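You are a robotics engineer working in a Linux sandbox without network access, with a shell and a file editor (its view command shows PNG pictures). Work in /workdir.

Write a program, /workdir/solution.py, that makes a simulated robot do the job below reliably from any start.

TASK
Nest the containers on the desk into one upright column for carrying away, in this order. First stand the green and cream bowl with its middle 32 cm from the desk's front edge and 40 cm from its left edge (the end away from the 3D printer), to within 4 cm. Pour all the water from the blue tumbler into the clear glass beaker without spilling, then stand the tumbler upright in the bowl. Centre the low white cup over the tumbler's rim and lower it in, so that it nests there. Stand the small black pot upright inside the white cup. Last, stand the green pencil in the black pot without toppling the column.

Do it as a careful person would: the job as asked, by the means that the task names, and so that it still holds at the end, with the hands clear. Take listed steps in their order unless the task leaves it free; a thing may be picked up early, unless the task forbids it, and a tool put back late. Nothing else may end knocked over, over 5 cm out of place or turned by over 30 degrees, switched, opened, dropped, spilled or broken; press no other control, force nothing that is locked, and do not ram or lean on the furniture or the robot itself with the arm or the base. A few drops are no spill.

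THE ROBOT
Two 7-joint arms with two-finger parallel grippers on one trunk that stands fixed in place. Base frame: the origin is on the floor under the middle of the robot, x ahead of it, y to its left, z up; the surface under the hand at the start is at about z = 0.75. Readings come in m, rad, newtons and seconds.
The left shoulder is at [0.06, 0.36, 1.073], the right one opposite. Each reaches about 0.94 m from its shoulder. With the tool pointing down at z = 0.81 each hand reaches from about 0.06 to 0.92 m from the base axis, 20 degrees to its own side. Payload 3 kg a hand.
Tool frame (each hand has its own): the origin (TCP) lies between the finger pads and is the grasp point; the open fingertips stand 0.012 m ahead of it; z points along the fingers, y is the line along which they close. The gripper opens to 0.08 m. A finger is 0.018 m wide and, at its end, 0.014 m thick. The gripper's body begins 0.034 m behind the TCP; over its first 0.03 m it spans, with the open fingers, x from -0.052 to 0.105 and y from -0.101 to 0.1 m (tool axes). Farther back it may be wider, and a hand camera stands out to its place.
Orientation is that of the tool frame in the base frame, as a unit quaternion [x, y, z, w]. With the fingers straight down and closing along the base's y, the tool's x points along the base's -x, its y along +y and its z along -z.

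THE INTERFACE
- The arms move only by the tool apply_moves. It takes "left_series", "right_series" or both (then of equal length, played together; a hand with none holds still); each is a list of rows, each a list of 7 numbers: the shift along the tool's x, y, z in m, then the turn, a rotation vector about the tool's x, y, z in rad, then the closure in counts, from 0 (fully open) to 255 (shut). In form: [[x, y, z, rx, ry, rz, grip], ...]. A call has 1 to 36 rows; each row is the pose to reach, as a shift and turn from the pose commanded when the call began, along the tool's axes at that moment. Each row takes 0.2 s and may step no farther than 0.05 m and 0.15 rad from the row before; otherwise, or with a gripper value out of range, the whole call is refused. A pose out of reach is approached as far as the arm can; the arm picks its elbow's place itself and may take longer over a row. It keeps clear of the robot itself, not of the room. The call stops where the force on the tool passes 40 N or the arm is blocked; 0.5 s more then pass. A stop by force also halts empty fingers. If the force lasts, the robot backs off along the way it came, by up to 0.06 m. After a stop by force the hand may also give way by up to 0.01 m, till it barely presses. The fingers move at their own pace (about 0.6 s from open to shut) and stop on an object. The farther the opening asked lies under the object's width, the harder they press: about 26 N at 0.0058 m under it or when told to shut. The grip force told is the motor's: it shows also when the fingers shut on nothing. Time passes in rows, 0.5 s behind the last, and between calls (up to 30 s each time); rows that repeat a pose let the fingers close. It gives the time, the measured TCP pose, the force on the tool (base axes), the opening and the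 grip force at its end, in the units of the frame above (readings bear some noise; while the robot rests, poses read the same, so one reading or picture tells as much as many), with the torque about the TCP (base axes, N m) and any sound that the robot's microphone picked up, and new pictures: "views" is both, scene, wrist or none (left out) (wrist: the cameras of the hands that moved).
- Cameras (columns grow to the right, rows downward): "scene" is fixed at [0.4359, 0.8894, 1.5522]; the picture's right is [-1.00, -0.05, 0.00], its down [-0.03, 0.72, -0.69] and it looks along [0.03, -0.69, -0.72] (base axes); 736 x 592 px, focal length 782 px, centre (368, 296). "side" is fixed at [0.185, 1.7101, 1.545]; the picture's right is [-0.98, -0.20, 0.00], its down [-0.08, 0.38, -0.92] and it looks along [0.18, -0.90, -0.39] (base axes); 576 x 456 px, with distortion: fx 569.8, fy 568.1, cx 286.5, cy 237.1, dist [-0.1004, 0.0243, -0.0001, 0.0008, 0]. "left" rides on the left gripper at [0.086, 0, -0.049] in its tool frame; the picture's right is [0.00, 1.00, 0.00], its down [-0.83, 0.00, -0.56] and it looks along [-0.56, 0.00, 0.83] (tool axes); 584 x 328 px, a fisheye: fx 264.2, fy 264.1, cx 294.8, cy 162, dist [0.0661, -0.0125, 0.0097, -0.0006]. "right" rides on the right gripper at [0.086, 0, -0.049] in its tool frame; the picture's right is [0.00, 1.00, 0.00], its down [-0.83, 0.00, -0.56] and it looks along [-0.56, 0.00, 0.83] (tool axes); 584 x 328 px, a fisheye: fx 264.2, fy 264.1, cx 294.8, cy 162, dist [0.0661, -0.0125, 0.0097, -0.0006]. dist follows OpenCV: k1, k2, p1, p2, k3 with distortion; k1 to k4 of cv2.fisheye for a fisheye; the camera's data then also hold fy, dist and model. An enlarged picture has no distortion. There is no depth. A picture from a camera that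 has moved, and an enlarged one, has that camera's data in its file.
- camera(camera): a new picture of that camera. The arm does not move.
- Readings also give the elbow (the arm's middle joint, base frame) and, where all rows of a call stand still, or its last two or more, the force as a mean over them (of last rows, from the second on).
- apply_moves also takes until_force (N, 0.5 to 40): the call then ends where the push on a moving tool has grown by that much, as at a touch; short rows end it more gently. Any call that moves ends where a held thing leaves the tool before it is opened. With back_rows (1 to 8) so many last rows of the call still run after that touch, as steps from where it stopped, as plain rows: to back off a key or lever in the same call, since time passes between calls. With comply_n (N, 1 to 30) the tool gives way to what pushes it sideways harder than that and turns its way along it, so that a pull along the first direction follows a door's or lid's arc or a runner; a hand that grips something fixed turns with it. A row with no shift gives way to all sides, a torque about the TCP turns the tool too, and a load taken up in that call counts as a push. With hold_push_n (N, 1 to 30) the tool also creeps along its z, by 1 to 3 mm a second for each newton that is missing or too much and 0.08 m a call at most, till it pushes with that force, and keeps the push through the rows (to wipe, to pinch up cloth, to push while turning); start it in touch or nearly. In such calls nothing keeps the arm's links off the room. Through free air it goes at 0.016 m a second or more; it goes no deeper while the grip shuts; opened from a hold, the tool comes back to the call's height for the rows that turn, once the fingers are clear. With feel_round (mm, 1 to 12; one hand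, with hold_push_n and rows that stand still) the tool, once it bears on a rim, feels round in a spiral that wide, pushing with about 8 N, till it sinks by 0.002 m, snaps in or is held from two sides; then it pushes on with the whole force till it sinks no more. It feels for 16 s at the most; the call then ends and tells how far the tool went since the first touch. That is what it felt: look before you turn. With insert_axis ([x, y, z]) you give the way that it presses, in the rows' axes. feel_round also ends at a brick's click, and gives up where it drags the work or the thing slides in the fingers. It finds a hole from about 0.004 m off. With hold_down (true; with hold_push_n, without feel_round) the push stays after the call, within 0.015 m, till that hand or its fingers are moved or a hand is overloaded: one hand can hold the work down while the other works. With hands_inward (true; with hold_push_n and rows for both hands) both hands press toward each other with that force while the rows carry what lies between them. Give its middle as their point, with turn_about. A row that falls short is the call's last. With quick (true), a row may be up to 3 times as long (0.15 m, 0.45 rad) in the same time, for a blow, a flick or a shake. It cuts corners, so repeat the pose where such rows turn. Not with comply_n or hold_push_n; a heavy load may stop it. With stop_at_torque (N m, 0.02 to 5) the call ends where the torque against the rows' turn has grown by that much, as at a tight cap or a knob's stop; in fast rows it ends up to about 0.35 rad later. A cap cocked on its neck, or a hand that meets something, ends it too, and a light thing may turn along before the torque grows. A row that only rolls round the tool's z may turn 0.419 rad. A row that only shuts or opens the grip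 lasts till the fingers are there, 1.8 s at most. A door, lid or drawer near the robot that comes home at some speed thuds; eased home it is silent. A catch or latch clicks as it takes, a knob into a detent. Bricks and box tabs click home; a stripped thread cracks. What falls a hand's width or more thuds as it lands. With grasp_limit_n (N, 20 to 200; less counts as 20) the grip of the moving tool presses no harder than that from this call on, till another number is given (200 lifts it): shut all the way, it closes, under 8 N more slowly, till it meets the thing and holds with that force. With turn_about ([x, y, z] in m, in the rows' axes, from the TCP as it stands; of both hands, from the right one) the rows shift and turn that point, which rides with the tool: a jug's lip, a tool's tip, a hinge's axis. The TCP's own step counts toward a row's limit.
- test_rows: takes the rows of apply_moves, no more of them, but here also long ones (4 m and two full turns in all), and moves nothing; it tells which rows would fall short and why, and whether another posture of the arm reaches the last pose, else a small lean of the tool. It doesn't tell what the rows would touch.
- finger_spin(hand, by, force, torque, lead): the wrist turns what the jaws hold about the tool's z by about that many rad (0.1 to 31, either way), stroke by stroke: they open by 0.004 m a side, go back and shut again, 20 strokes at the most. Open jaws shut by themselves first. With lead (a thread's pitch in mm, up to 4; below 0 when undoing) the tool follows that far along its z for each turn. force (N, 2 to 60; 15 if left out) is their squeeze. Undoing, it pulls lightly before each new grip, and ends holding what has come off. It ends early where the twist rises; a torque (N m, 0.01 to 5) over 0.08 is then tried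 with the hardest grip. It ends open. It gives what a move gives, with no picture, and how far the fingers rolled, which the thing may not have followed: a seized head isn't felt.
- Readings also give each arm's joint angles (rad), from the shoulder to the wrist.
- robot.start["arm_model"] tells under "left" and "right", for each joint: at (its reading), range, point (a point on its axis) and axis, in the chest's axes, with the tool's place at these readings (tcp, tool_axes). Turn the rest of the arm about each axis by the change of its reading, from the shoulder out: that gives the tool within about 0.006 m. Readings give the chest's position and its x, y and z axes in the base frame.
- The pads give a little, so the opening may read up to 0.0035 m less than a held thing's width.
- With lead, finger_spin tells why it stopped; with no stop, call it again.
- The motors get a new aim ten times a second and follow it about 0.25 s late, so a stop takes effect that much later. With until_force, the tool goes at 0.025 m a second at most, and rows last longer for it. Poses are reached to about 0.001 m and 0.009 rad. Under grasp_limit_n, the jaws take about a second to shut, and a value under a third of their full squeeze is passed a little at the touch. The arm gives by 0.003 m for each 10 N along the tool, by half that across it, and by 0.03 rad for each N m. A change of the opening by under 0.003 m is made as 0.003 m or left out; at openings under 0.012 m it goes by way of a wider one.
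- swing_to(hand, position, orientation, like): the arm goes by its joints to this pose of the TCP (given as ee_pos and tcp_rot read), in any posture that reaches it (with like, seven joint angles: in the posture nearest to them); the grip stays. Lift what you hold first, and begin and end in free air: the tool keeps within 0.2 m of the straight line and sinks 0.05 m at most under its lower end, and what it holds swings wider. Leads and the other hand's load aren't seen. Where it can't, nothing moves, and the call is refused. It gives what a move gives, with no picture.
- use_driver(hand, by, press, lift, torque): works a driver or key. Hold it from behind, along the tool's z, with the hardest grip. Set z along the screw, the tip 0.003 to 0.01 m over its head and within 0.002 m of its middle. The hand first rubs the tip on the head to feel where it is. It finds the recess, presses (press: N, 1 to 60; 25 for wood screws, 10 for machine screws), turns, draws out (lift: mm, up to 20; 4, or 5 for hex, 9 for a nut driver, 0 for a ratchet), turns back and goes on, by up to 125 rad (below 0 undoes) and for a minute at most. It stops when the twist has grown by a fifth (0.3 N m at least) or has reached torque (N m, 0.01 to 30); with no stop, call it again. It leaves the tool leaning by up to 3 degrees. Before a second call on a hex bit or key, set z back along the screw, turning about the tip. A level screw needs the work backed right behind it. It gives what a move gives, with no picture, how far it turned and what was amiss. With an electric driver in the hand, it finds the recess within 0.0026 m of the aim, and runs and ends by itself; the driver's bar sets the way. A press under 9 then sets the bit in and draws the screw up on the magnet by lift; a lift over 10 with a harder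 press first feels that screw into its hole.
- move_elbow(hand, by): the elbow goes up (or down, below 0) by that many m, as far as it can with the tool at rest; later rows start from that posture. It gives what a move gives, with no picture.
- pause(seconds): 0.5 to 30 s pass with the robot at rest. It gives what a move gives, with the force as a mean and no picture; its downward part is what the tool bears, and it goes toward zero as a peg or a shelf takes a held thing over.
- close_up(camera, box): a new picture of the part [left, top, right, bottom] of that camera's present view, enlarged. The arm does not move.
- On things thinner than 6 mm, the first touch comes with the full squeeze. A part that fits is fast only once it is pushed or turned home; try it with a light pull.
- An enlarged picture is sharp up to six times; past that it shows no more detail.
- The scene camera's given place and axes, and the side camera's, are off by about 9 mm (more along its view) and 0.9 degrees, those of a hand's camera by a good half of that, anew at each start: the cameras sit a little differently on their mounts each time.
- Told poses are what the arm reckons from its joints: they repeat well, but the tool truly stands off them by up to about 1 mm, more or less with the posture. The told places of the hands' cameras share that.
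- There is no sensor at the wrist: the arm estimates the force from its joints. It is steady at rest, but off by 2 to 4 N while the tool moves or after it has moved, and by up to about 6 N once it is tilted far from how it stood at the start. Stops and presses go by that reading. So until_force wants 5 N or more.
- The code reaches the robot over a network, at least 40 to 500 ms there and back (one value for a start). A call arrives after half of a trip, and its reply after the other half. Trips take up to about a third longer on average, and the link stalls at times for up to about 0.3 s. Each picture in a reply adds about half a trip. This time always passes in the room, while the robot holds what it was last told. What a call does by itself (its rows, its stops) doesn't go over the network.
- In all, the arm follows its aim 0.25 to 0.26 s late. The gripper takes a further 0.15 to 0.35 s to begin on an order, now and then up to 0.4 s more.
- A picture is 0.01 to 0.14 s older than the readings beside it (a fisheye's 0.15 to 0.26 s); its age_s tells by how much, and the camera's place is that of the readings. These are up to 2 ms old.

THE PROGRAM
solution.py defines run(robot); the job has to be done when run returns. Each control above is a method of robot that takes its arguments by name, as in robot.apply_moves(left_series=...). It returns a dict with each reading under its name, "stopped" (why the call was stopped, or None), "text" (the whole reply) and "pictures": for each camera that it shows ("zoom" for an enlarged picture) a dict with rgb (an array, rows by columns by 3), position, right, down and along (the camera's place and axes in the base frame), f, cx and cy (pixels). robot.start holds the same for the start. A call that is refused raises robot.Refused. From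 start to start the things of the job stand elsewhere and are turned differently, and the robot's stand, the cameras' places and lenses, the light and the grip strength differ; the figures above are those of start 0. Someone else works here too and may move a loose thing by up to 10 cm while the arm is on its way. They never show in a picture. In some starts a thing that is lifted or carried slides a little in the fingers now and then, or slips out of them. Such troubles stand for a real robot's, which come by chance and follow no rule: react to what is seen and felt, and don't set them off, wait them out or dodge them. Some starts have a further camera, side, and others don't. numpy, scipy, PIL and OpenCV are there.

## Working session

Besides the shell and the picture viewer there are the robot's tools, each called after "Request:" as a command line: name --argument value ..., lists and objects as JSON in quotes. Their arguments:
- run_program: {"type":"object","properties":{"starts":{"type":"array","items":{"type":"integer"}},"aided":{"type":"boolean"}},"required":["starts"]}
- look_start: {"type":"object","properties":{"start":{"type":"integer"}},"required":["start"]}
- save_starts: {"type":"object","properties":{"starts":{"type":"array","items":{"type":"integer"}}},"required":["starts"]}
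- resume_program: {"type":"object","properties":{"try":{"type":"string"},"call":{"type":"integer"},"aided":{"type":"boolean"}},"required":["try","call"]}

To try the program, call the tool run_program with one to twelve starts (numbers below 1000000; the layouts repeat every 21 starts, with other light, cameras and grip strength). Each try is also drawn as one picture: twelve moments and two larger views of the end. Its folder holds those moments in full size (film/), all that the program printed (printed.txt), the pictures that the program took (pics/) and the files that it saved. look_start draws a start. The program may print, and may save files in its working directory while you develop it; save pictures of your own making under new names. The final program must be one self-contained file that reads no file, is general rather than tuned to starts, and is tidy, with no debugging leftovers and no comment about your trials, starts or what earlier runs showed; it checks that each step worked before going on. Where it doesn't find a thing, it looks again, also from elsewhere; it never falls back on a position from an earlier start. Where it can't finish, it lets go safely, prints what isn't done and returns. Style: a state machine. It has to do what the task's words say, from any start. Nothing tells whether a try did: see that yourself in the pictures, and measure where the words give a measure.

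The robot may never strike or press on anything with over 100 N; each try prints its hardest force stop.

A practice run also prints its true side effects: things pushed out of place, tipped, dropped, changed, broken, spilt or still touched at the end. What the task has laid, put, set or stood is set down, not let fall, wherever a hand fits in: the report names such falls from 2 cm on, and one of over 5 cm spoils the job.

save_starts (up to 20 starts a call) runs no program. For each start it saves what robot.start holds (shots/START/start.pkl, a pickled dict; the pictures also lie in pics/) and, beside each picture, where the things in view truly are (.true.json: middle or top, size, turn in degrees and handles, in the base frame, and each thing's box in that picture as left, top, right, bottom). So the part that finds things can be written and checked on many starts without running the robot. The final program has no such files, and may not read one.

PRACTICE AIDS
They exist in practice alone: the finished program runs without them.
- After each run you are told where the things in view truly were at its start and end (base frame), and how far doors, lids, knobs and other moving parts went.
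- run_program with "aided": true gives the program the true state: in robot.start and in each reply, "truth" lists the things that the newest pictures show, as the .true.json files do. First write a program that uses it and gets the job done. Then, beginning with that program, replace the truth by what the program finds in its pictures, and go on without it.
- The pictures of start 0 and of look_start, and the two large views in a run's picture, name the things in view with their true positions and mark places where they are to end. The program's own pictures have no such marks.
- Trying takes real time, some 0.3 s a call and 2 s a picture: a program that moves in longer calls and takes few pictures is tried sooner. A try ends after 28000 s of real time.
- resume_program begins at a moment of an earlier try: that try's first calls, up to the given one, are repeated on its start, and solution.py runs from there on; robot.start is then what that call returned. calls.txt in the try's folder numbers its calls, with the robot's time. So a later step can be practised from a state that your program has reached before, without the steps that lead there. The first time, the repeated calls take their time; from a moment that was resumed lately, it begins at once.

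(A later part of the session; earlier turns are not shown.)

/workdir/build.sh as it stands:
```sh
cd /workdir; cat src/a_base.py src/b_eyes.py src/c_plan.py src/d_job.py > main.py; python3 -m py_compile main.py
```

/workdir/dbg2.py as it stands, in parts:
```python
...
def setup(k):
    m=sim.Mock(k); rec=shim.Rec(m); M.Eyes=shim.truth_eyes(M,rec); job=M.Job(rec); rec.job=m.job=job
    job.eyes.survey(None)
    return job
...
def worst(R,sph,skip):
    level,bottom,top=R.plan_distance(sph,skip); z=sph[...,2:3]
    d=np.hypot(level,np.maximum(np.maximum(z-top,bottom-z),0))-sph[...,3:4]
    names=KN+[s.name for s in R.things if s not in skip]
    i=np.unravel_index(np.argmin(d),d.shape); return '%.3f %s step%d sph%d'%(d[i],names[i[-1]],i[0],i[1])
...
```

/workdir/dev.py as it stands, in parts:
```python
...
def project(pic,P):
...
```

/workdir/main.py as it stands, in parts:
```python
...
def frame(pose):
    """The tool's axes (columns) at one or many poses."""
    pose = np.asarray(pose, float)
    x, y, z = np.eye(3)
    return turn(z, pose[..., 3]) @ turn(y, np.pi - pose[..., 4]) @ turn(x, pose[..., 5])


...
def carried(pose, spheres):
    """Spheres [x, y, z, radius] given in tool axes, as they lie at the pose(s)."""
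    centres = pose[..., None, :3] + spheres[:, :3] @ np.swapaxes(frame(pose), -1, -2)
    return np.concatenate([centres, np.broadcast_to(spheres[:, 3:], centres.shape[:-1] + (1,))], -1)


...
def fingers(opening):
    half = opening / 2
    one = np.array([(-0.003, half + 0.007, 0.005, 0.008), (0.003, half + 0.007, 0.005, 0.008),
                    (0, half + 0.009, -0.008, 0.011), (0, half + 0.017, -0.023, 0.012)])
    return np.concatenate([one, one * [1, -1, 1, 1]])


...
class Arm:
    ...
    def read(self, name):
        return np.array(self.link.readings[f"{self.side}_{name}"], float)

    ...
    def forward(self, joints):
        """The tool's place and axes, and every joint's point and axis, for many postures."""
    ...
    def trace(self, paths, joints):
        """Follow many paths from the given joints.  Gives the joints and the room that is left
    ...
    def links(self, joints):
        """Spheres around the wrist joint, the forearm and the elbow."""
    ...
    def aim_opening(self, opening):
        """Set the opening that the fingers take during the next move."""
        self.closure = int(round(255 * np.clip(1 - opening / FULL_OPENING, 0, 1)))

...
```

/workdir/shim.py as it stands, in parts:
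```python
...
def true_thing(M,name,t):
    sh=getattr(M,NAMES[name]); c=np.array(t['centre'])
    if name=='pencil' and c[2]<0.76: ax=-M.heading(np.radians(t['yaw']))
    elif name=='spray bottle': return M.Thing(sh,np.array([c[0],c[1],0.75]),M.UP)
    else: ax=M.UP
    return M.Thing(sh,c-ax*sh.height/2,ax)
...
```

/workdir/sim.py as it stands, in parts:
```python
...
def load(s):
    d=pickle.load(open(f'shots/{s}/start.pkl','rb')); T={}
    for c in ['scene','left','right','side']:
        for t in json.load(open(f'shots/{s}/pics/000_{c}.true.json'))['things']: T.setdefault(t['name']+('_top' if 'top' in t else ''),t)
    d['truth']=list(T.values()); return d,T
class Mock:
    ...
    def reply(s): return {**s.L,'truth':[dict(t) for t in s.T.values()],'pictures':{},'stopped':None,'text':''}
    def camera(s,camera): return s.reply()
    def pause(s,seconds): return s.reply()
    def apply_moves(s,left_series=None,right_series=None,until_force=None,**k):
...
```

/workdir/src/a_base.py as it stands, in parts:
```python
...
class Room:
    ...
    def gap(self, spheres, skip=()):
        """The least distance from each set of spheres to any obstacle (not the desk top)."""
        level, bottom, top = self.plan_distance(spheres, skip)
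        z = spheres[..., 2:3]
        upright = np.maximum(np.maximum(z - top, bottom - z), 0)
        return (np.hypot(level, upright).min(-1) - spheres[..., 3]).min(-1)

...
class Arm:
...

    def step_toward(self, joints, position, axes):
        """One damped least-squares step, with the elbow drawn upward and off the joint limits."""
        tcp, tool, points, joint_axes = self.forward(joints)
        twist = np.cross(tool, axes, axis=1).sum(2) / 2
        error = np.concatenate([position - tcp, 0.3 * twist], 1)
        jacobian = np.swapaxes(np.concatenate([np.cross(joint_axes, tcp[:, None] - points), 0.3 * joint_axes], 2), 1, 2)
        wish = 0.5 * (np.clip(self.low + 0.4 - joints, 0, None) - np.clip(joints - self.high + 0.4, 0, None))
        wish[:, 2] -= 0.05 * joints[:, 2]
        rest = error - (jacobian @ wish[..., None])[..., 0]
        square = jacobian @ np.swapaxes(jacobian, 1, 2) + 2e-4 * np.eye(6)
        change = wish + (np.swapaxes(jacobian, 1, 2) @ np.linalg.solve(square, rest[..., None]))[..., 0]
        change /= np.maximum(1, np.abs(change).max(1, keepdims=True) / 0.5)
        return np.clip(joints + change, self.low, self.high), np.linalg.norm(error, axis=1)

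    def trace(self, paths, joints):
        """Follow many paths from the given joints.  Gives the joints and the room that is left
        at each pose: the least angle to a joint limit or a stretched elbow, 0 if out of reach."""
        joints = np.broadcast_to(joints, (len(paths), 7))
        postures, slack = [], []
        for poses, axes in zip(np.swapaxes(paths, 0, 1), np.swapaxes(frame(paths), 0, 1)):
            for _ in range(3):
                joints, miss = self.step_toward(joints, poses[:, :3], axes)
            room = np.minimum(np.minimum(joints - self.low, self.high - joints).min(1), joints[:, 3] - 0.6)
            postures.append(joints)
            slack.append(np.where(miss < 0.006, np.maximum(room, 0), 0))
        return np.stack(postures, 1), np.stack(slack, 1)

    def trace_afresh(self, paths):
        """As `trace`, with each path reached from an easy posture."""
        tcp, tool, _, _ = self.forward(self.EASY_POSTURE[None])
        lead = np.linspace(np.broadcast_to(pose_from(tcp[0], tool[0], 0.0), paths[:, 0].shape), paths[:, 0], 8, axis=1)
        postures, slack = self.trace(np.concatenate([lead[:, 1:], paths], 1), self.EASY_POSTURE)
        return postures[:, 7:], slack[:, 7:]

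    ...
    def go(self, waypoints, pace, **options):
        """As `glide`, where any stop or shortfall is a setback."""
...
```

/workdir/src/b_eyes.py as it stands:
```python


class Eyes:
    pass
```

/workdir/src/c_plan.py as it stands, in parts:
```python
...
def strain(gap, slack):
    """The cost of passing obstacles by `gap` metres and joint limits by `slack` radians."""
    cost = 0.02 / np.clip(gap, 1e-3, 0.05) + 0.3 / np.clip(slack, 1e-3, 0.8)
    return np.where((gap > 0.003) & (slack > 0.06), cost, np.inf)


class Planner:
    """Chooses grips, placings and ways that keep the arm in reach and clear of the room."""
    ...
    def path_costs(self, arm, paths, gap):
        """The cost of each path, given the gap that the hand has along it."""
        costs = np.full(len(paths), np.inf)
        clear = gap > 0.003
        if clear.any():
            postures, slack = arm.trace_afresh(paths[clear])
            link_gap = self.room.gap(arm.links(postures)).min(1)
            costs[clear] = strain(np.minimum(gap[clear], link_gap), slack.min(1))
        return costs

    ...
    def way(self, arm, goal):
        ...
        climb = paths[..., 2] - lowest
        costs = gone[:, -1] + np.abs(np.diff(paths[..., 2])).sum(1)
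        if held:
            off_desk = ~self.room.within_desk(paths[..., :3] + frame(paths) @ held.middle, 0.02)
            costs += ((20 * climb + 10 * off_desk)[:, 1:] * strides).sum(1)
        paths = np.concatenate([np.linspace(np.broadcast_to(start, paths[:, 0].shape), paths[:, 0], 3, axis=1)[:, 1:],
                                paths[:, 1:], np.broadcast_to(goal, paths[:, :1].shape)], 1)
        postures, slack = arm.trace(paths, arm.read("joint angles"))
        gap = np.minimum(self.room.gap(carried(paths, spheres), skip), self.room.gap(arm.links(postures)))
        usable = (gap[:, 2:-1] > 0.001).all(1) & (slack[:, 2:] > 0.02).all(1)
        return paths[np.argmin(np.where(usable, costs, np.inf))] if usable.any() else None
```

View /workdir/runs/011_start4/film.png

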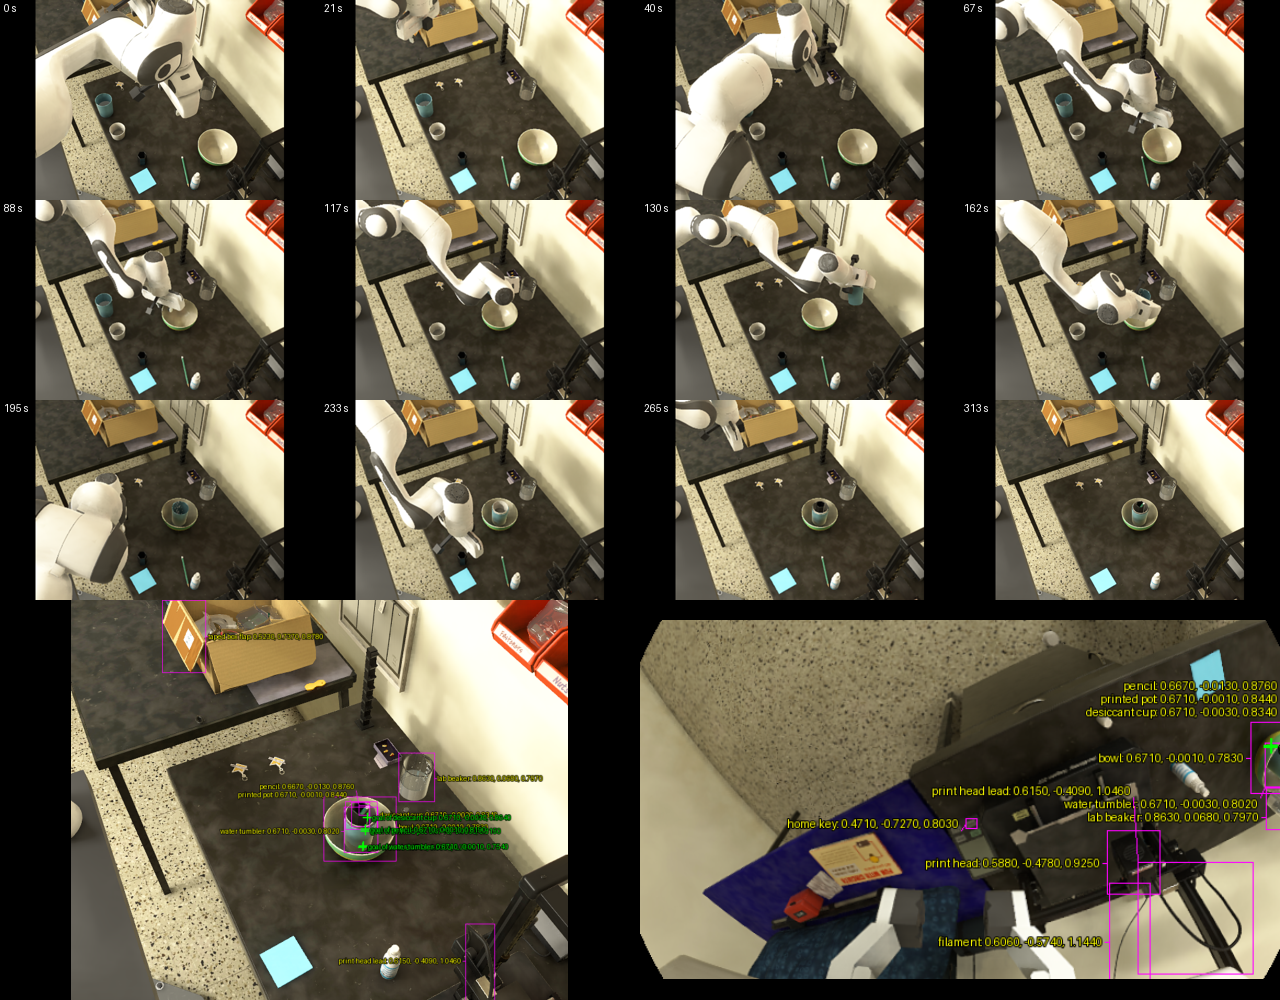

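```bash
cd /workdir && sed -n '/PLACE_BOWL/,/POUR/p' runs/011_start0/log.txt | cut -c1-200 | head -16; echo; sed -n '/STAND_PENCIL/,/INSPECT/p' runs/011_start0/log.txt | cut -c1-200; echo; grep -B4 -A3 "MOVED bowl" runs/011_start4/log.txt | cut -c1-200 | head -9;  sed -n '/NEST_CUP/,/STAND_POT/p' runs/011_start4/log.txt | cut -c1-200 | tail -12
```

```text
  38.7 s  PLACE_BOWL
    #16 t=44.2 park<clear_for<approach r n=21 p=[0.447, -0.171, 1.109] w=0.08 ypr=[175.0, -15.0, 0.0] q=[0.3, -0.3, 0.2, 2.3, 0.0, 1.2, -0.4]
    #17 t=49.1 park<clear_for<approach r n=21 p=[0.24, -0.62, 1.168] w=0.08 ypr=[49.0, -4.0, 0.0] q=[-0.4, -0.9, -0.4, 2.5, -0.3, 1.5, -0.1]
    #18 t=55.0 travel<approach<take l n=24 p=[0.77, 0.116, 0.9] w=0.04 ypr=[29.0, -0.0, 0.0] q=[0.1, 0.8, 0.3, 1.4, -0.0, 0.9, 0.5]
    #20 t=57.3 approach<take<place_bowl l n=6 p=[0.77, 0.117, 0.846] w=0.04 ypr=[15.0, -0.0, 12.0] q=[0.1, 0.9, 0.2, 1.4, -0.0, 0.8, 0.5]
    #22 t=59.2 take<place_bowl l n=4 p=[0.77, 0.116, 0.836] w=0.04 ypr=[15.0, 0.0, 12.0] q=[0.1, 0.9, 0.2, 1.4, -0.0, 0.8, 0.5]
    #23 t=61.7 take<place_bowl l n=7 p=[0.77, 0.117, 0.801] w=0.04 ypr=[15.0, 0.0, 12.0] q=[0.1, 0.9, 0.2, 1.4, -0.0, 0.7, 0.5]
    #24 t=63.6 set_opening<take<place_bowl l n=3 p=[0.77, 0.117, 0.802] w=0.0045 ypr=[15.0, -0.0, 12.0] q=[0.1, 0.9, 0.2, 1.4, -0.0, 0.7, 0.5]
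      ** MOVED bowl [0.789, 0.045, 0.783] -> [0.782, 0.045, 0.783] tilt 0
    #25 t=65.3 take<place_bowl l n=5 p=[0.77, 0.116, 0.821] w=0.0045 ypr=[15.0, -0.0, 12.0] q=[0.1, 0.9, 0.2, 1.4, -0.0, 0.7, 0.5] heldErr=[7.0, 2.0, 0.0] tilt=1
          setback: the bowl slid in the fingers
  65.3 s  RECOVER
    #27 t=67.8 let_go<recover l n=5 p=[0.771, 0.116, 0.801] w=0.0045 ypr=[15.0, -0.0, 12.0] q=[0.1, 0.9, 0.2, 1.4, -0.0, 0.7, 0.5] heldErr=[-1.0, -0.0, -1.0] tilt=0
      !! stopped in row 5 (left hand): the force on the tool changed by as much as was asked; the commanded pose now lies on the row's line, as far along as the tool got
    #28 t=69.6 set_opening<release<let_go l n=3 p=[0.771, 0.116, 0.801] w=0.0394 ypr=[15.0, -0.0, 13.0] q=[0.1, 0.9, 0.2, 1.4, -0.0, 0.7, 0.5] heldErr=[-1.0, -0.0, -1.0] tilt=0
    #29 t=71.5 release<let_go<recover l n=6 p=[0.77, 0.116, 0.831] w=0.0394 ypr=[15.0, -0.0, 13.0] q=[0.1, 0.9, 0.2, 1.4, 0.0, 0.7, 0.5]

 239.3 s  STAND_PENCIL
    #111 t=243.7 travel<approach<take r n=15 p=[0.587, -0.094, 0.866] w=0.033 ypr=[0.0, 10.0, -0.0] q=[0.1, 0.8, 0.6, 1.6, -0.7, 1.5, -0.3]
    #113 t=246.0 approach<take<stack r n=6 p=[0.586, -0.094, 0.81] w=0.033 ypr=[72.0, -35.0, 0.0] q=[0.1, 0.9, 0.6, 1.6, -0.8, 1.5, -0.3]
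    #115 t=247.9 take<stack r n=4 p=[0.586, -0.094, 0.801] w=0.033 ypr=[72.0, -35.0, -0.0] q=[0.1, 0.9, 0.6, 1.6, -0.8, 1.5, -0.2]
      ** MOVED pencil [0.577, -0.124, 0.754] -> [0.562, -0.074, 0.754] tilt 30
    #116 t=250.4 take<stack r n=7 p=[0.588, -0.094, 0.772] w=0.033 ypr=[72.0, -35.0, -0.0] q=[0.1, 1.0, 0.6, 1.5, -0.8, 1.4, -0.2]
      !! stopped in row 7 (right hand): the force on the tool changed by as much as was asked; the commanded pose now lies on the row's line, as far along as the tool got
          setback: the fingers met something on the way down to the pencil
 250.4 s  RECOVER
    #117 t=252.6 let_go<recover r n=7 p=[0.588, -0.095, 0.852] w=0.033 ypr=[72.0, -35.0, 0.0] q=[0.1, 0.8, 0.6, 1.6, -0.7, 1.5, -0.3]
 252.6 s  STAND_PENCIL
    #119 t=255.2 travel<approach<take r n=5 p=[0.567, -0.057, 0.866] w=0.033 ypr=[72.0, -35.0, 0.0] q=[0.2, 0.8, 0.6, 1.6, -0.7, 1.5, -0.3]
    #121 t=257.5 approach<take<stack r n=6 p=[0.567, -0.057, 0.81] w=0.033 ypr=[73.0, -35.0, 0.0] q=[0.2, 0.9, 0.6, 1.6, -0.8, 1.5, -0.2]
    #123 t=259.4 take<stack r n=4 p=[0.567, -0.057, 0.801] w=0.033 ypr=[73.0, -35.0, -0.0] q=[0.2, 0.9, 0.6, 1.6, -0.8, 1.5, -0.2]
    #124 t=261.8 take<stack r n=7 p=[0.567, -0.057, 0.766] w=0.033 ypr=[73.0, -35.0, -0.0] q=[0.2, 1.0, 0.6, 1.5, -0.8, 1.4, -0.2]
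    #125 t=263.6 set_opening<take<stack r n=3 p=[0.567, -0.058, 0.766] w=0.0066 ypr=[73.0, -35.0, -0.0] q=[0.2, 1.0, 0.6, 1.5, -0.8, 1.4, -0.2]
    #126 t=265.3 take<stack r n=5 p=[0.567, -0.058, 0.786] w=0.0066 ypr=[73.0, -35.0, -0.0] q=[0.2, 0.9, 0.6, 1.5, -0.8, 1.5, -0.2] heldErr=[0.0, -0.0, 0.0] tilt=28
    #128 t=271.1 travel<put<stack r n=22 p=[0.67, 0.088, 0.966] w=0.0066 ypr=[73.0, -35.0, -0.0] q=[-0.4, 1.3, 1.3, 1.7, -0.5, 0.5, -1.0] heldErr=[-0.0, 0.0, 1.0] tilt=90
    #130 t=273.1 put<stack r n=4 p=[0.671, 0.087, 0.953] w=0.0066 ypr=[91.0, 55.0, 0.0] q=[-0.4, 1.3, 1.3, 1.7, -0.5, 0.5, -1.0] heldErr=[0.0, -0.0, 0.0] tilt=90
    #131 t=276.9 put<stack r n=11 p=[0.671, 0.087, 0.891] w=0.0066 ypr=[90.0, 54.0, -0.0] q=[-0.4, 1.4, 1.2, 1.6, -0.5, 0.4, -1.0] heldErr=[1.0, 0.0, -1.0] tilt=90
      !! stopped in row 11 (right hand): the force on the tool changed by as much as was asked; the commanded pose now lies on the row's line, as far along as the tool got
    #132 t=278.7 set_opening<release<put r n=3 p=[0.671, 0.087, 0.891] w=0.0246 ypr=[89.0, 55.0, -1.0] q=[-0.4, 1.4, 1.2, 1.6, -0.5, 0.4, -1.0] heldErr=[9.0, 2.0, -9.0] tilt=103
    #133 t=282.0 release<put<stack r n=13 p=[0.672, 0.045, 0.949] w=0.0246 ypr=[89.0, 55.0, -0.0] q=[-0.5, 1.3, 1.3, 1.8, -0.5, 0.5, -1.0]
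      ** MOVED pencil [0.669, 0.086, 0.872] -> [0.67, 0.086, 0.869] tilt 110
 282.0 s  INSPECT

    #14 t=40.1 survey r n=15 p=[0.62, 0.01, 1.081] w=0.0799 ypr=[90.0, -10.0, -0.0] q=[0.2, 0.3, 0.5, 1.7, -0.4, 1.0, -2.2]
  40.1 s  PLACE_BOWL
    #16 t=43.8 travel<approach<take r n=10 p=[0.709, -0.136, 0.9] w=0.04 ypr=[175.0, -15.0, -0.0] q=[0.1, 0.7, 0.4, 1.6, -0.5, 1.0, -2.7]
    #18 t=46.4 approach<take<place_bowl r n=6 p=[0.708, -0.137, 0.846] w=0.04 ypr=[195.0, -0.0, -12.0] q=[0.1, 0.7, 0.3, 1.6, -0.5, 0.9, -2.7]
      ** MOVED bowl [0.727, -0.209, 0.783] -> [0.675, -0.175, 0.783] tilt 0
    #20 t=48.9 approach<take<place_bowl r n=6 p=[0.708, -0.137, 0.901] w=0.04 ypr=[195.0, -0.0, -12.0] q=[0.1, 0.6, 0.4, 1.6, -0.5, 1.0, -2.7]
    #21 t=56.4 travel<park<clear_for r n=31 p=[0.421, -0.16, 1.081] w=0.04 ypr=[195.0, -0.0, -12.0] q=[0.1, -0.5, 0.4, 2.5, 0.2, 1.1, 0.4]
    #22 t=60.7 park<clear_for<approach r n=17 p=[0.242, -0.621, 1.169] w=0.04 ypr=[-0.0, -0.0, 0.0] q=[-0.4, -0.9, -0.4, 2.5, -0.3, 1.5, -0.1]
--
    #71 t=193.1 approach<take<stack r n=6 p=[0.402, 0.051, 0.839] w=0.0799 ypr=[-15.0, -0.0, -0.0] q=[0.2, 0.4, 0.6, 2.3, -0.5, 0.6, 1.5]
    #73 t=195.3 take<stack r n=4 p=[0.4, 0.051, 0.829] w=0.0799 ypr=[-15.0, -0.0, 0.0] q=[0.2, 0.5, 0.6, 2.3, -0.5, 0.6, 1.5]
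    #74 t=197.9 take<stack r n=7 p=[0.402, 0.051, 0.794] w=0.0799 ypr=[-15.0, -0.0, 0.0] q=[0.3, 0.6, 0.6, 2.2, -0.6, 0.5, 1.6]
    #75 t=200.3 set_opening<take<stack r n=3 p=[0.402, 0.051, 0.794] w=0.0645 ypr=[-15.0, 0.0, -0.0] q=[0.3, 0.6, 0.6, 2.2, -0.6, 0.5, 1.6]
    #76 t=202.1 take<stack r n=5 p=[0.402, 0.051, 0.814] w=0.0645 ypr=[-15.0, 0.0, -0.0] q=[0.2, 0.5, 0.6, 2.2, -0.6, 0.5, 1.5] heldErr=[0.0, 1.0, 0.0] tilt=0
    #78 t=207.4 travel<put<stack r n=18 p=[0.671, -0.002, 0.913] w=0.0645 ypr=[-15.0, 0.0, -0.0] q=[0.1, 0.7, 0.6, 1.5, -0.5, 1.0, 1.0] heldErr=[-1.0, 0.0, -0.0] tilt=0
    #80 t=209.6 put<stack r n=4 p=[0.672, -0.002, 0.901] w=0.0645 ypr=[-15.0, 0.0, -0.0] q=[0.1, 0.8, 0.6, 1.5, -0.5, 1.0, 1.0] heldErr=[-0.0, -0.0, 0.0] tilt=0
    #81 t=212.3 put<stack r n=7 p=[0.671, -0.002, 0.862] w=0.0645 ypr=[-15.0, 0.0, -0.0] q=[0.1, 0.8, 0.5, 1.5, -0.5, 0.9, 1.1] heldErr=[-0.0, -0.0, -1.0] tilt=0
    #82 t=214.2 set_opening<release<put r n=3 p=[0.671, -0.002, 0.863] w=0.0797 ypr=[-15.0, 0.0, -0.0] q=[0.1, 0.8, 0.5, 1.5, -0.5, 0.9, 1.0] heldErr=[-0.0, -0.0, 8.0] tilt=0
    #83 t=216.3 release<put<stack r n=6 p=[0.671, -0.003, 0.893] w=0.0797 ypr=[-14.0, 0.0, -0.0] q=[0.1, 0.8, 0.6, 1.5, -0.5, 1.0, 1.0]
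    #84 t=218.4 release<put<stack r n=6 p=[0.671, -0.003, 0.948] w=0.0797 ypr=[-14.0, 0.0, -0.0] q=[0.1, 0.7, 0.6, 1.5, -0.4, 1.1, 1.0]
 218.4 s  STAND_POT
```

```bash
cd /workdir && cat > dbg5.py <<'EOF'
import sys,pickle,numpy as np, sim, shim, main as M
from dbg2 import setup,worst
def explain(P,arm,goal):
    R=P.room; start=arm.pose; path=np.linspace(start,goal,21)[None]
    po,sl=arm.trace(path,arm.read('joint angles')); print('start',start.round(2),'goal',goal.round(2)); print('slack',sl.round(2)); print('q',po[0,::4].round(1))
    print(worst(R,M.carried(path[0],np.concatenate([M.HAND,M.fingers(arm.width)])),[]),'|',worst(R,arm.links(po)[0],[]))
ow=M.Planner.way
def way(s,arm,goal):
    w=ow(s,arm,goal)
    if w is None: explain(s,arm,goal); raise SystemExit
    return w
M.Planner.way=way
try: sim.go(14)
except SystemExit: pass
job=setup(0); r=pickle.load(open('runs/011_start0/rec.pkl','rb'))[-1]; job.link.readings.update(r['L'])
for n,t in r['truth'].items():
    if n in shim.NAMES: job.room.things[getattr(M,shim.NAMES[n])]=shim.true_thing(M,n,t)
arm=job.arms[1]; arm.yaw=1.5; arm.aim_opening(arm.width)
job.planner.way(arm,np.array([0.42,-0.16,1.08,0,0,0]))
EOF
OMP_NUM_THREADS=1 python3 dbg5.py
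```

```text
start [ 0.67  0.05  0.95  1.56  0.96 -0.01] goal [ 0.42 -0.16  1.08  0.    0.    0.  ]
slack [[0.44 0.56 0.69 0.8  0.75 0.72 0.71 0.72 0.7  0.66 0.63 0.61 0.6  0.6  0.6  0.6  0.6  0.61 0.61 0.61 0.61]]
q [[-0.5  1.3  1.3  1.8 -0.5  0.5 -1. ]
 [-0.6  0.8  1.1  2.1 -0.4  0.2 -0.6]
 [-0.7  0.3  1.2  2.3 -0.2  0.2 -0.3]
 [-1.5  0.2  2.   2.4 -0.4  0.5  0.2]
 [-1.5  0.6  2.1  2.4 -0.7  1.   0.7]
 [-1.4  0.9  2.1  2.4 -0.7  1.3  1.1]]
0.031 spray bottle step0 sph48 | -0.035 pframe step0 sph3
```

```bash
cd /workdir && ls runs/011_start0; head -c 900 runs/011_start0/calls.txt; echo; python3 - <<'EOF'
import pickle,numpy as np
d=pickle.load(open('shots/0/start.pkl','rb')); m=d['arm_model']['right']
for k,v in m.items(): print(k,v)
EOF
grep -h " r n=" runs/011_start2/log.txt | tail -22 | cut -c1-190
```

```text
calls.txt
film
film.png
log.txt
main_used.py
pics
printed.txt
rec.pkl
solution.py
1 4.9 s apply_moves
2 7.3 s apply_moves
3 7.5 s camera
4 11.6 s apply_moves
5 11.8 s camera
6 15.7 s apply_moves
7 15.9 s camera
8 20.8 s apply_moves
9 25.5 s apply_moves
10 30.2 s apply_moves
11 30.5 s camera
12 34.6 s apply_moves
13 34.8 s camera
14 38.7 s apply_moves
15 39.0 s camera
16 44.2 s apply_moves
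17 49.1 s apply_moves
18 55.0 s apply_moves
19 55.2 s camera
20 57.3 s apply_moves
21 57.5 s camera
22 59.2 s apply_moves
23 61.7 s apply_moves
24 63.6 s apply_moves
25 65.3 s apply_moves
26 65.6 s camera
27 67.8 s apply_moves
28 69.6 s apply_moves
29 71.5 s apply_moves
30 73.5 s apply_moves
31 73.7 s camera
32 75.6 s apply_moves
33 75.9 s camera
34 78.0 s apply_moves
35 78.2 s camera
36 79.9 s apply_moves
37 82.3 s apply_moves
38 84.1 s apply_moves
39 85.8 s apply_moves
40 86.1 s camera
41 89.1 s apply_moves
42 89.3 s camera
43 91.0 s apply_moves
44 92.6 s apply_moves
45 94.4 s appl
at [0.44523, 0.11711, 0.08988, 1.78058, -0.01117, 1.2439, 0.53809]
range [[-2.86234, 2.86234], [-1.72788, 1.72788], [-2.86234, 2.86234], [0.10472, 3.03687], [-2.86234, 2.86234], [-0.57596, 3.12414], [-3.64774, 2.07694]]
point [[0.06, -0.36, 0.0], [0.06, -0.36, 0.0], [0.0933, -0.3441, 0.3138], [0.1638, -0.3023, 0.3042], [0.4993, -0.1031, 0.2592], [0.4993, -0.1031, 0.2592], [0.5749, -0.058, 0.1523]]
axis [[0.0, 0.0, 1.0], [-0.4307, 0.9025, 0.0], [0.1054, 0.0503, 0.9932], [-0.5094, 0.8605, 0.0105], [0.8134, 0.4854, -0.3207], [-0.5124, 0.8587, 0.0], [0.0004, 0.0002, -1.0]]
slides [False, False, False, False, False, False, False]
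tcp [0.575, -0.058, 0.0523]
tool_axes [[-1.0, 0.0001, -0.0004], [0.0001, 1.0, 0.0002], [0.0004, 0.0002, -1.0]]
    #99 t=216.2 approach<take<stack r n=6 p=[0.475, 0.173, 0.851] w=0.0621 ypr=[-15.0, -0.0, 0.0] q=[0.4, 0.8, 0.6, 1.7, -0.6, 0.9, 1.5]
    #101 t=217.9 take<stack r n=4 p=[0.474, 0.173, 0.842] w=0.0621 ypr=[-15.0, 0.0, -0.0] q=[0.4, 0.8, 0.6, 1.7, -0.6, 0.9, 1.5]
    #102 t=220.3 take<stack r n=7 p=[0.474, 0.173, 0.806] w=0.0621 ypr=[-15.0, -0.0, -0.0] q=[0.4, 0.9, 0.6, 1.7, -0.6, 0.8, 1.5]
    #103 t=222.0 set_opening<take<stack r n=3 p=[0.474, 0.173, 0.806] w=0.0361 ypr=[-15.0, -0.0, 0.0] q=[0.4, 0.9, 0.6, 1.7, -0.6, 0.8, 1.5]
    #104 t=223.7 take<stack r n=5 p=[0.474, 0.173, 0.826] w=0.0361 ypr=[-15.0, -0.0, 0.0] q=[0.4, 0.8, 0.6, 1.7, -0.6, 0.8, 1.5] heldErr=[-1.0, -0.0, -0.0] tilt=0
    #106 t=227.9 travel<put<stack r n=15 p=[0.62, 0.047, 0.93] w=0.0361 ypr=[-15.0, -0.0, 0.0] q=[0.1, 0.7, 0.7, 1.6, -0.5, 1.0, 1.2] heldErr=[-0.0, 1.0, -0.0] tilt=0
    #108 t=229.7 put<stack r n=4 p=[0.62, 0.046, 0.918] w=0.0361 ypr=[-15.0, -0.0, 0.0] q=[0.1, 0.7, 0.6, 1.6, -0.5, 1.0, 1.2] heldErr=[-0.0, -1.0, 1.0] tilt=0
    #109 t=232.8 put<stack r n=9 p=[0.62, 0.047, 0.869] w=0.0361 ypr=[-15.0, -0.0, 0.0] q=[0.1, 0.8, 0.6, 1.6, -0.5, 0.9, 1.2] heldErr=[-0.0, -1.0, 1.0] tilt=0
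    #110 t=234.4 set_opening<release<put r n=3 p=[0.62, 0.047, 0.869] w=0.0543 ypr=[-15.0, -0.0, 0.0] q=[0.1, 0.8, 0.6, 1.6, -0.5, 0.9, 1.2] heldErr=[0.0, 0.0, 1.0] tilt=1
    #111 t=236.2 release<put<stack r n=6 p=[0.62, 0.047, 0.899] w=0.0543 ypr=[-15.0, -0.0, 0.0] q=[0.1, 0.7, 0.6, 1.6, -0.5, 1.0, 1.2]
    #112 t=238.1 release<put<stack r n=6 p=[0.621, 0.047, 0.953] w=0.0543 ypr=[-15.0, -0.0, 0.0] q=[0.1, 0.7, 0.6, 1.6, -0.4, 1.1, 1.1]
    #114 t=242.8 travel<approach<take r n=17 p=[0.537, -0.144, 0.866] w=0.0331 ypr=[-15.0, -0.0, 0.0] q=[-0.1, 0.6, 0.8, 1.9, -0.8, 1.4, -0.2]
    #116 t=244.9 approach<take<stack r n=6 p=[0.537, -0.145, 0.811] w=0.0331 ypr=[72.0, -35.0, -0.0] q=[-0.1, 0.8, 0.7, 1.9, -0.9, 1.4, -0.2]
    #118 t=246.7 take<stack r n=4 p=[0.537, -0.144, 0.801] w=0.0331 ypr=[72.0, -35.0, -0.0] q=[-0.1, 0.8, 0.7, 1.9, -0.9, 1.4, -0.2]
    #119 t=249.1 take<stack r n=7 p=[0.537, -0.144, 0.765] w=0.0331 ypr=[72.0, -35.0, 0.0] q=[-0.1, 0.8, 0.7, 1.9, -0.9, 1.3, -0.1]
    #120 t=250.8 set_opening<take<stack r n=3 p=[0.537, -0.144, 0.765] w=0.0067 ypr=[72.0, -35.0, -0.0] q=[-0.1, 0.8, 0.7, 1.9, -0.9, 1.3, -0.1]
    #121 t=252.4 take<stack r n=5 p=[0.537, -0.144, 0.785] w=0.0067 ypr=[72.0, -35.0, -0.0] q=[-0.1, 0.8, 0.7, 1.9, -0.9, 1.3, -0.2] heldErr=[-0.0, 0.0, -0.0] tilt=30
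    #123 t=258.3 travel<put<stack r n=23 p=[0.621, 0.037, 0.985] w=0.0067 ypr=[72.0, -35.0, -0.0] q=[-0.7, 1.3, 1.4, 2.0, -0.6, 0.4, -0.9] heldErr=[-0.0, 0.0, 1.0] tilt=90
    #125 t=260.0 put<stack r n=4 p=[0.62, 0.035, 0.973] w=0.0067 ypr=[90.0, 55.0, 0.0] q=[-0.7, 1.3, 1.3, 2.0, -0.7, 0.4, -0.9] heldErr=[-0.0, 0.0, -1.0] tilt=90
    #126 t=263.6 put<stack r n=11 p=[0.622, 0.036, 0.91] w=0.0067 ypr=[90.0, 55.0, 0.0] q=[-0.6, 1.4, 1.3, 1.9, -0.7, 0.4, -0.9] heldErr=[-0.0, 1.0, -1.0] tilt=90
    #127 t=265.7 set_opening<release<put r n=3 p=[0.622, 0.036, 0.91] w=0.0246 ypr=[90.0, 55.0, 0.0] q=[-0.6, 1.4, 1.3, 1.9, -0.7, 0.4, -0.9] heldErr=[1.0, 13.0, 9.0] tilt=68
    #128 t=269.0 release<put<stack r n=13 p=[0.621, -0.005, 0.966] w=0.0246 ypr=[90.0, 55.0, 0.0] q=[-0.8, 1.3, 1.4, 2.0, -0.7, 0.4, -0.9]
```

```bash
cd /workdir && cat > fitik.py <<'EOF'
import re,glob,numpy as np,pickle,main as M
from dbg2 import setup
job=setup(0); segs=[]
for f in glob.glob('runs/011_start*/log.txt'):
    L={'l':[],'r':[]}
    for l in open(f):
        m=re.search(r' ([lr]) n=(\d+) p=(\[.*?\]) w=\S+ ypr=(\[.*?\]) q=(\[.*?\])',l)
        if m and int(m[2]): L[m[1]].append((int(m[2]),eval(m[3]),eval(m[4]),eval(m[5])))
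    for h,v in L.items():
        for a,b,c in zip(v,v[1:],v[2:]):
            p0=np.array([*a[1],*np.radians(b[2])]); p1=np.array([*b[1],*np.radians(c[2])])
            segs.append((h,b[0],p0,p1,np.array(a[3]),np.array(b[3])))
def sim(arm,S,wish,lam=1e-4,w=1.0):
    q=np.array([s[4] for s in S]); N=np.array([s[1] for s in S])
    for t in np.linspace(0,1,25):
        P=np.array([s[2]+(s[3]-s[2])*t for s in S]); A=M.frame(P)
        for it in range(2):
            tcp,tool,pts,ax=arm.forward(q); tw=np.cross(tool,A,axis=1).sum(2)/2
            e=np.concatenate([P[:,:3]-tcp,0.3*tw],1); J=np.swapaxes(np.concatenate([np.cross(ax,tcp[:,None]-pts),0.3*ax],2),1,2)
            d=wish(arm,q)*(N/48)[:,None]*(t>0); r=e-(J@d[...,None])[...,0]
            q=np.clip(q+d+(np.swapaxes(J,1,2)@np.linalg.solve(J@np.swapaxes(J,1,2)+lam*np.eye(6),r[...,None]))[...,0],arm.low,arm.high)
    return q
def score(wish):
    E=[]
    for arm in job.arms:
        S=[s for s in segs if s[0]==arm.side[0]]; q=sim(arm,S,wish); qt=np.array([s[5] for s in S])
        E.append(np.linalg.norm(arm.forward(q)[2][:,3]-arm.forward(qt)[2][:,3],axis=1))
    E=np.concatenate(E); return np.round([np.sqrt((E**2).mean()),np.percentile(E,90),E.max()],3)
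print(len(segs))
print('none',score(lambda a,q:q*0))
H=np.array([0,-.3,0,2.2,0,1.25,0])
for k in(.01,.03,.1,.3):
    print('mid',k,score(lambda a,q:k*((a.low+a.high)/2-q)),'home',score(lambda a,q:k*(H-q)),'zero',score(lambda a,q:k*(a.zero-q)),'q3',score(lambda a,q:-k*q*np.eye(7)[2]))
EOF
OMP_NUM_THREADS=1 python3 fitik.py
```

```text
347
none [0.013 0.018 0.061]
mid 0.01 [0.018 0.02  0.184] home [0.018 0.019 0.185] zero [0.018 0.02  0.183] q3 [0.014 0.018 0.061]
mid 0.03 [0.024 0.034 0.17 ] home [0.023 0.031 0.17 ] zero [0.024 0.032 0.169] q3 [0.018 0.021 0.176]
mid 0.1 [0.045 0.064 0.245] home [0.038 0.055 0.164] zero [0.041 0.059 0.21 ] q3 [0.028 0.04  0.165]
mid 0.3 [0.066 0.095 0.348] home [0.056 0.08  0.335] zero [0.059 0.084 0.345] q3 [0.056 0.074 0.286]
```

```bash
cd /workdir && python3 - <<'EOF'
s=open('src/a_base.py').read()
s=s.replace('''    def step_toward(self, joints, position, axes):
        """One damped least-squares step, with the elbow drawn upward and off the joint limits."""''','''    def step_toward(self, joints, position, axes, elbow_pull=0.0):
        """One damped least-squares step that keeps off the joint limits, as the robot's own do."""''')
s=s.replace('''        wish = 0.5 * (np.clip(self.low + 0.4 - joints, 0, None) - np.clip(joints - self.high + 0.4, 0, None))
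        wish[:, 2] -= 0.05 * joints[:, 2]
''','''        wish = 0.5 * (np.clip(joints, self.low + 0.25, self.high - 0.25) - joints)
        wish[:, 2] -= elbow_pull * joints[:, 2]
''')
s=s.replace("def trace(self, paths, joints):","def trace(self, paths, joints, elbow_pull=0.0):").replace("self.step_toward(joints, poses[:, :3], axes)","self.step_toward(joints, poses[:, :3], axes, elbow_pull)")
s=s.replace("np.concatenate([lead[:, 1:], paths], 1), self.EASY_POSTURE)","np.concatenate([lead[:, 1:], paths], 1), self.EASY_POSTURE, 0.01)")
open('src/a_base.py','w').write(s)
s=open('src/c_plan.py').read()
s=s.replace("strain(np.minimum(gap[clear], link_gap), slack.min(1))","strain(np.minimum(gap[clear], 0.4 * link_gap), slack.min(1))")
s=s.replace('''        gap = np.minimum(self.room.gap(carried(paths, spheres), skip), self.room.gap(arm.links(postures)))
        usable = (gap[:, 2:-1] > 0.001).all(1) & (slack[:, 2:] > 0.02).all(1)
''','''        gap, link_gap = self.room.gap(carried(paths, spheres), skip), self.room.gap(arm.links(postures))
        usable = ((gap[:, 2:-1] > 0.001).all(1) & (slack[:, 2:] > 0.02).all(1)
                  & (link_gap.min(1) > np.minimum(link_gap[:, 0] - 0.003, 0.01)))
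''')
open('src/c_plan.py','w').write(s)
s=open('sim.py').read()
s=s.replace("    def pause(s,seconds)","    def move_elbow(s,hand,by): return s.reply()\n    def pause(s,seconds)")
open('sim.py','w').write(s)
EOF
cat > simall.sh <<'EOF'
cd /workdir; sh build.sh
for i in 0 1; do OMP_NUM_THREADS=1 timeout 560 python3 -c "
import sim
for k in range($i,21,2): sim.go(k)" > v/s$i.txt 2>&1 & done; wait; sort -n v/s0.txt v/s1.txt | sed 's/,-0\]/]/g; s/,0\]/]/g; s/set()//' | cut -c1-300
EOF
sh simall.sh | awk '{ if ($0 ~ /setback/) print; else print $1,$3,$7,$(NF-1),$NF }'; sed -i 's/try: sim.go(14)/try: sim.go(14,True)/; /^job=setup/,$d' dbg5.py;  OMP_NUM_THREADS=1 python3 dbg5.py | tail -9
```

```text
0 243.6 0.17 l[-108,15] l[-120,-75]
1 254.2 0.2 r[72,-35] r[75,55]
2 267.2 0.15 l[-108,15] l[-120,-75]
3 264.4 0.15 l[-108,15] l[-105,-75]
4 259.6 0.12 r[72,-35] r[75,55]
5 241.4 0.16 l[-108,15] l[-120,-75]
6 228.2 0.33 r[72,-35] r[75,55]
7 248.6 0.16 r[72,-35] r[75,55]
8 223.2 0.17 l[-108,15] l[-120,-75]
9 243.4 0.11 l[-108,15] l[-120,-75]
10 240.0 0.15 l[-108,15] l[-120,-75]
11 241.6 0.11 l[-108,15] l[-120,-75]
12 243.6 0.3 l[-108,15] l[-120,-75]
13 225.0 0.25 l[-108,15] l[-120,-75]
14 t 145.8 cpu 6 slack 0.34 r[60,0,12] r[60,0,12] l[-90,-42] l[-97,52,-52] l[-135,-42] {'setback: no arm has a clear grip on the cup'}
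15 239.6 0.18 l[-108,15] l[-105,-75]
16 247.8 0.17 r[72,-35] r[75,55]
17 235.0 0.2 r[72,-35] r[75,55]
18 275.6 0.33 r[72,-35] r[75,55]
19 251.0 0.22 r[72,-35] r[75,55]
20 217.2 0.21 l[-108,15] l[-120,-75]
 136.8 s  RECOVER
 136.8 s  NEST_CUP
          setback: no arm has a clear grip on the cup
 136.8 s  RECOVER
 136.8 s  NEST_CUP
          setback: no arm has a clear grip on the cup
    #76 t=142.2 travel<park<give_up l n=23 p=[0.42, 0.28, 1.08] w=0.08 ypr=[-135.0, -42.0, -0.0] q=[-0.0, -0.6, 0.2, 2.6, 0.1, 1.1, 0.1]
    #77 t=145.8 park<give_up l n=14 p=[0.24, 0.62, 1.17] w=0.08 ypr=[0.0, 0.0, -0.0] q=[-0.5, -0.8, -0.3, 2.5, -0.2, 1.5, -0.2]
14 t 145.8 cpu 7 slack 0.34  set()
```

```bash
cd /workdir && python3 - <<'EOF'
import pickle,numpy as np,cv2,ovl,main as M,sim
ims=[]
rec=pickle.load(open('runs/011_start2/rec.pkl','rb')); corner=np.array([.3,.45,.75])
def one(pic,corner,s,crop=None):
    img=(255*(pic['rgb'][...,::-1]/255)**0.6).astype(np.uint8); img=cv2.resize(img,None,fx=s,fy=s,interpolation=cv2.INTER_CUBIC)
    for b,c in zip(M.KEEP_OUT[:4],[(0,255,0),(0,0,255),(255,0,255),(255,255,0)]):
        b=b.copy(); b[1,0]=max(b[1,0],-.9); ovl.box(img,pic,corner,b,c,s)
    return img
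for i in (3,4): ims.append(one(rec[i]['pic'],corner,1.5))
for k,c in((14,'scene'),(13,'side'),(6,'side'),(17,'scene')):
    d,T=sim.load(k); cr=np.array(T['black desk top_top']['top'])+[-.3,.38,0]; import dev
    im=one(d['pictures'][c],cr,2.5); u,v=(dev.project(d['pictures'][c],cr+[.3,-.76,.15])*2.5).astype(int); u=np.clip(u-438,0,im.shape[1]-876); v=np.clip(v-246,0,im.shape[0]-492); ims.append(im[v:v+492,u:u+876])
cv2.imwrite('v/m.png',np.vstack([np.hstack(ims[i:i+2]) for i in (0,2,4)]))
EOF
```

```text
(no output)
```

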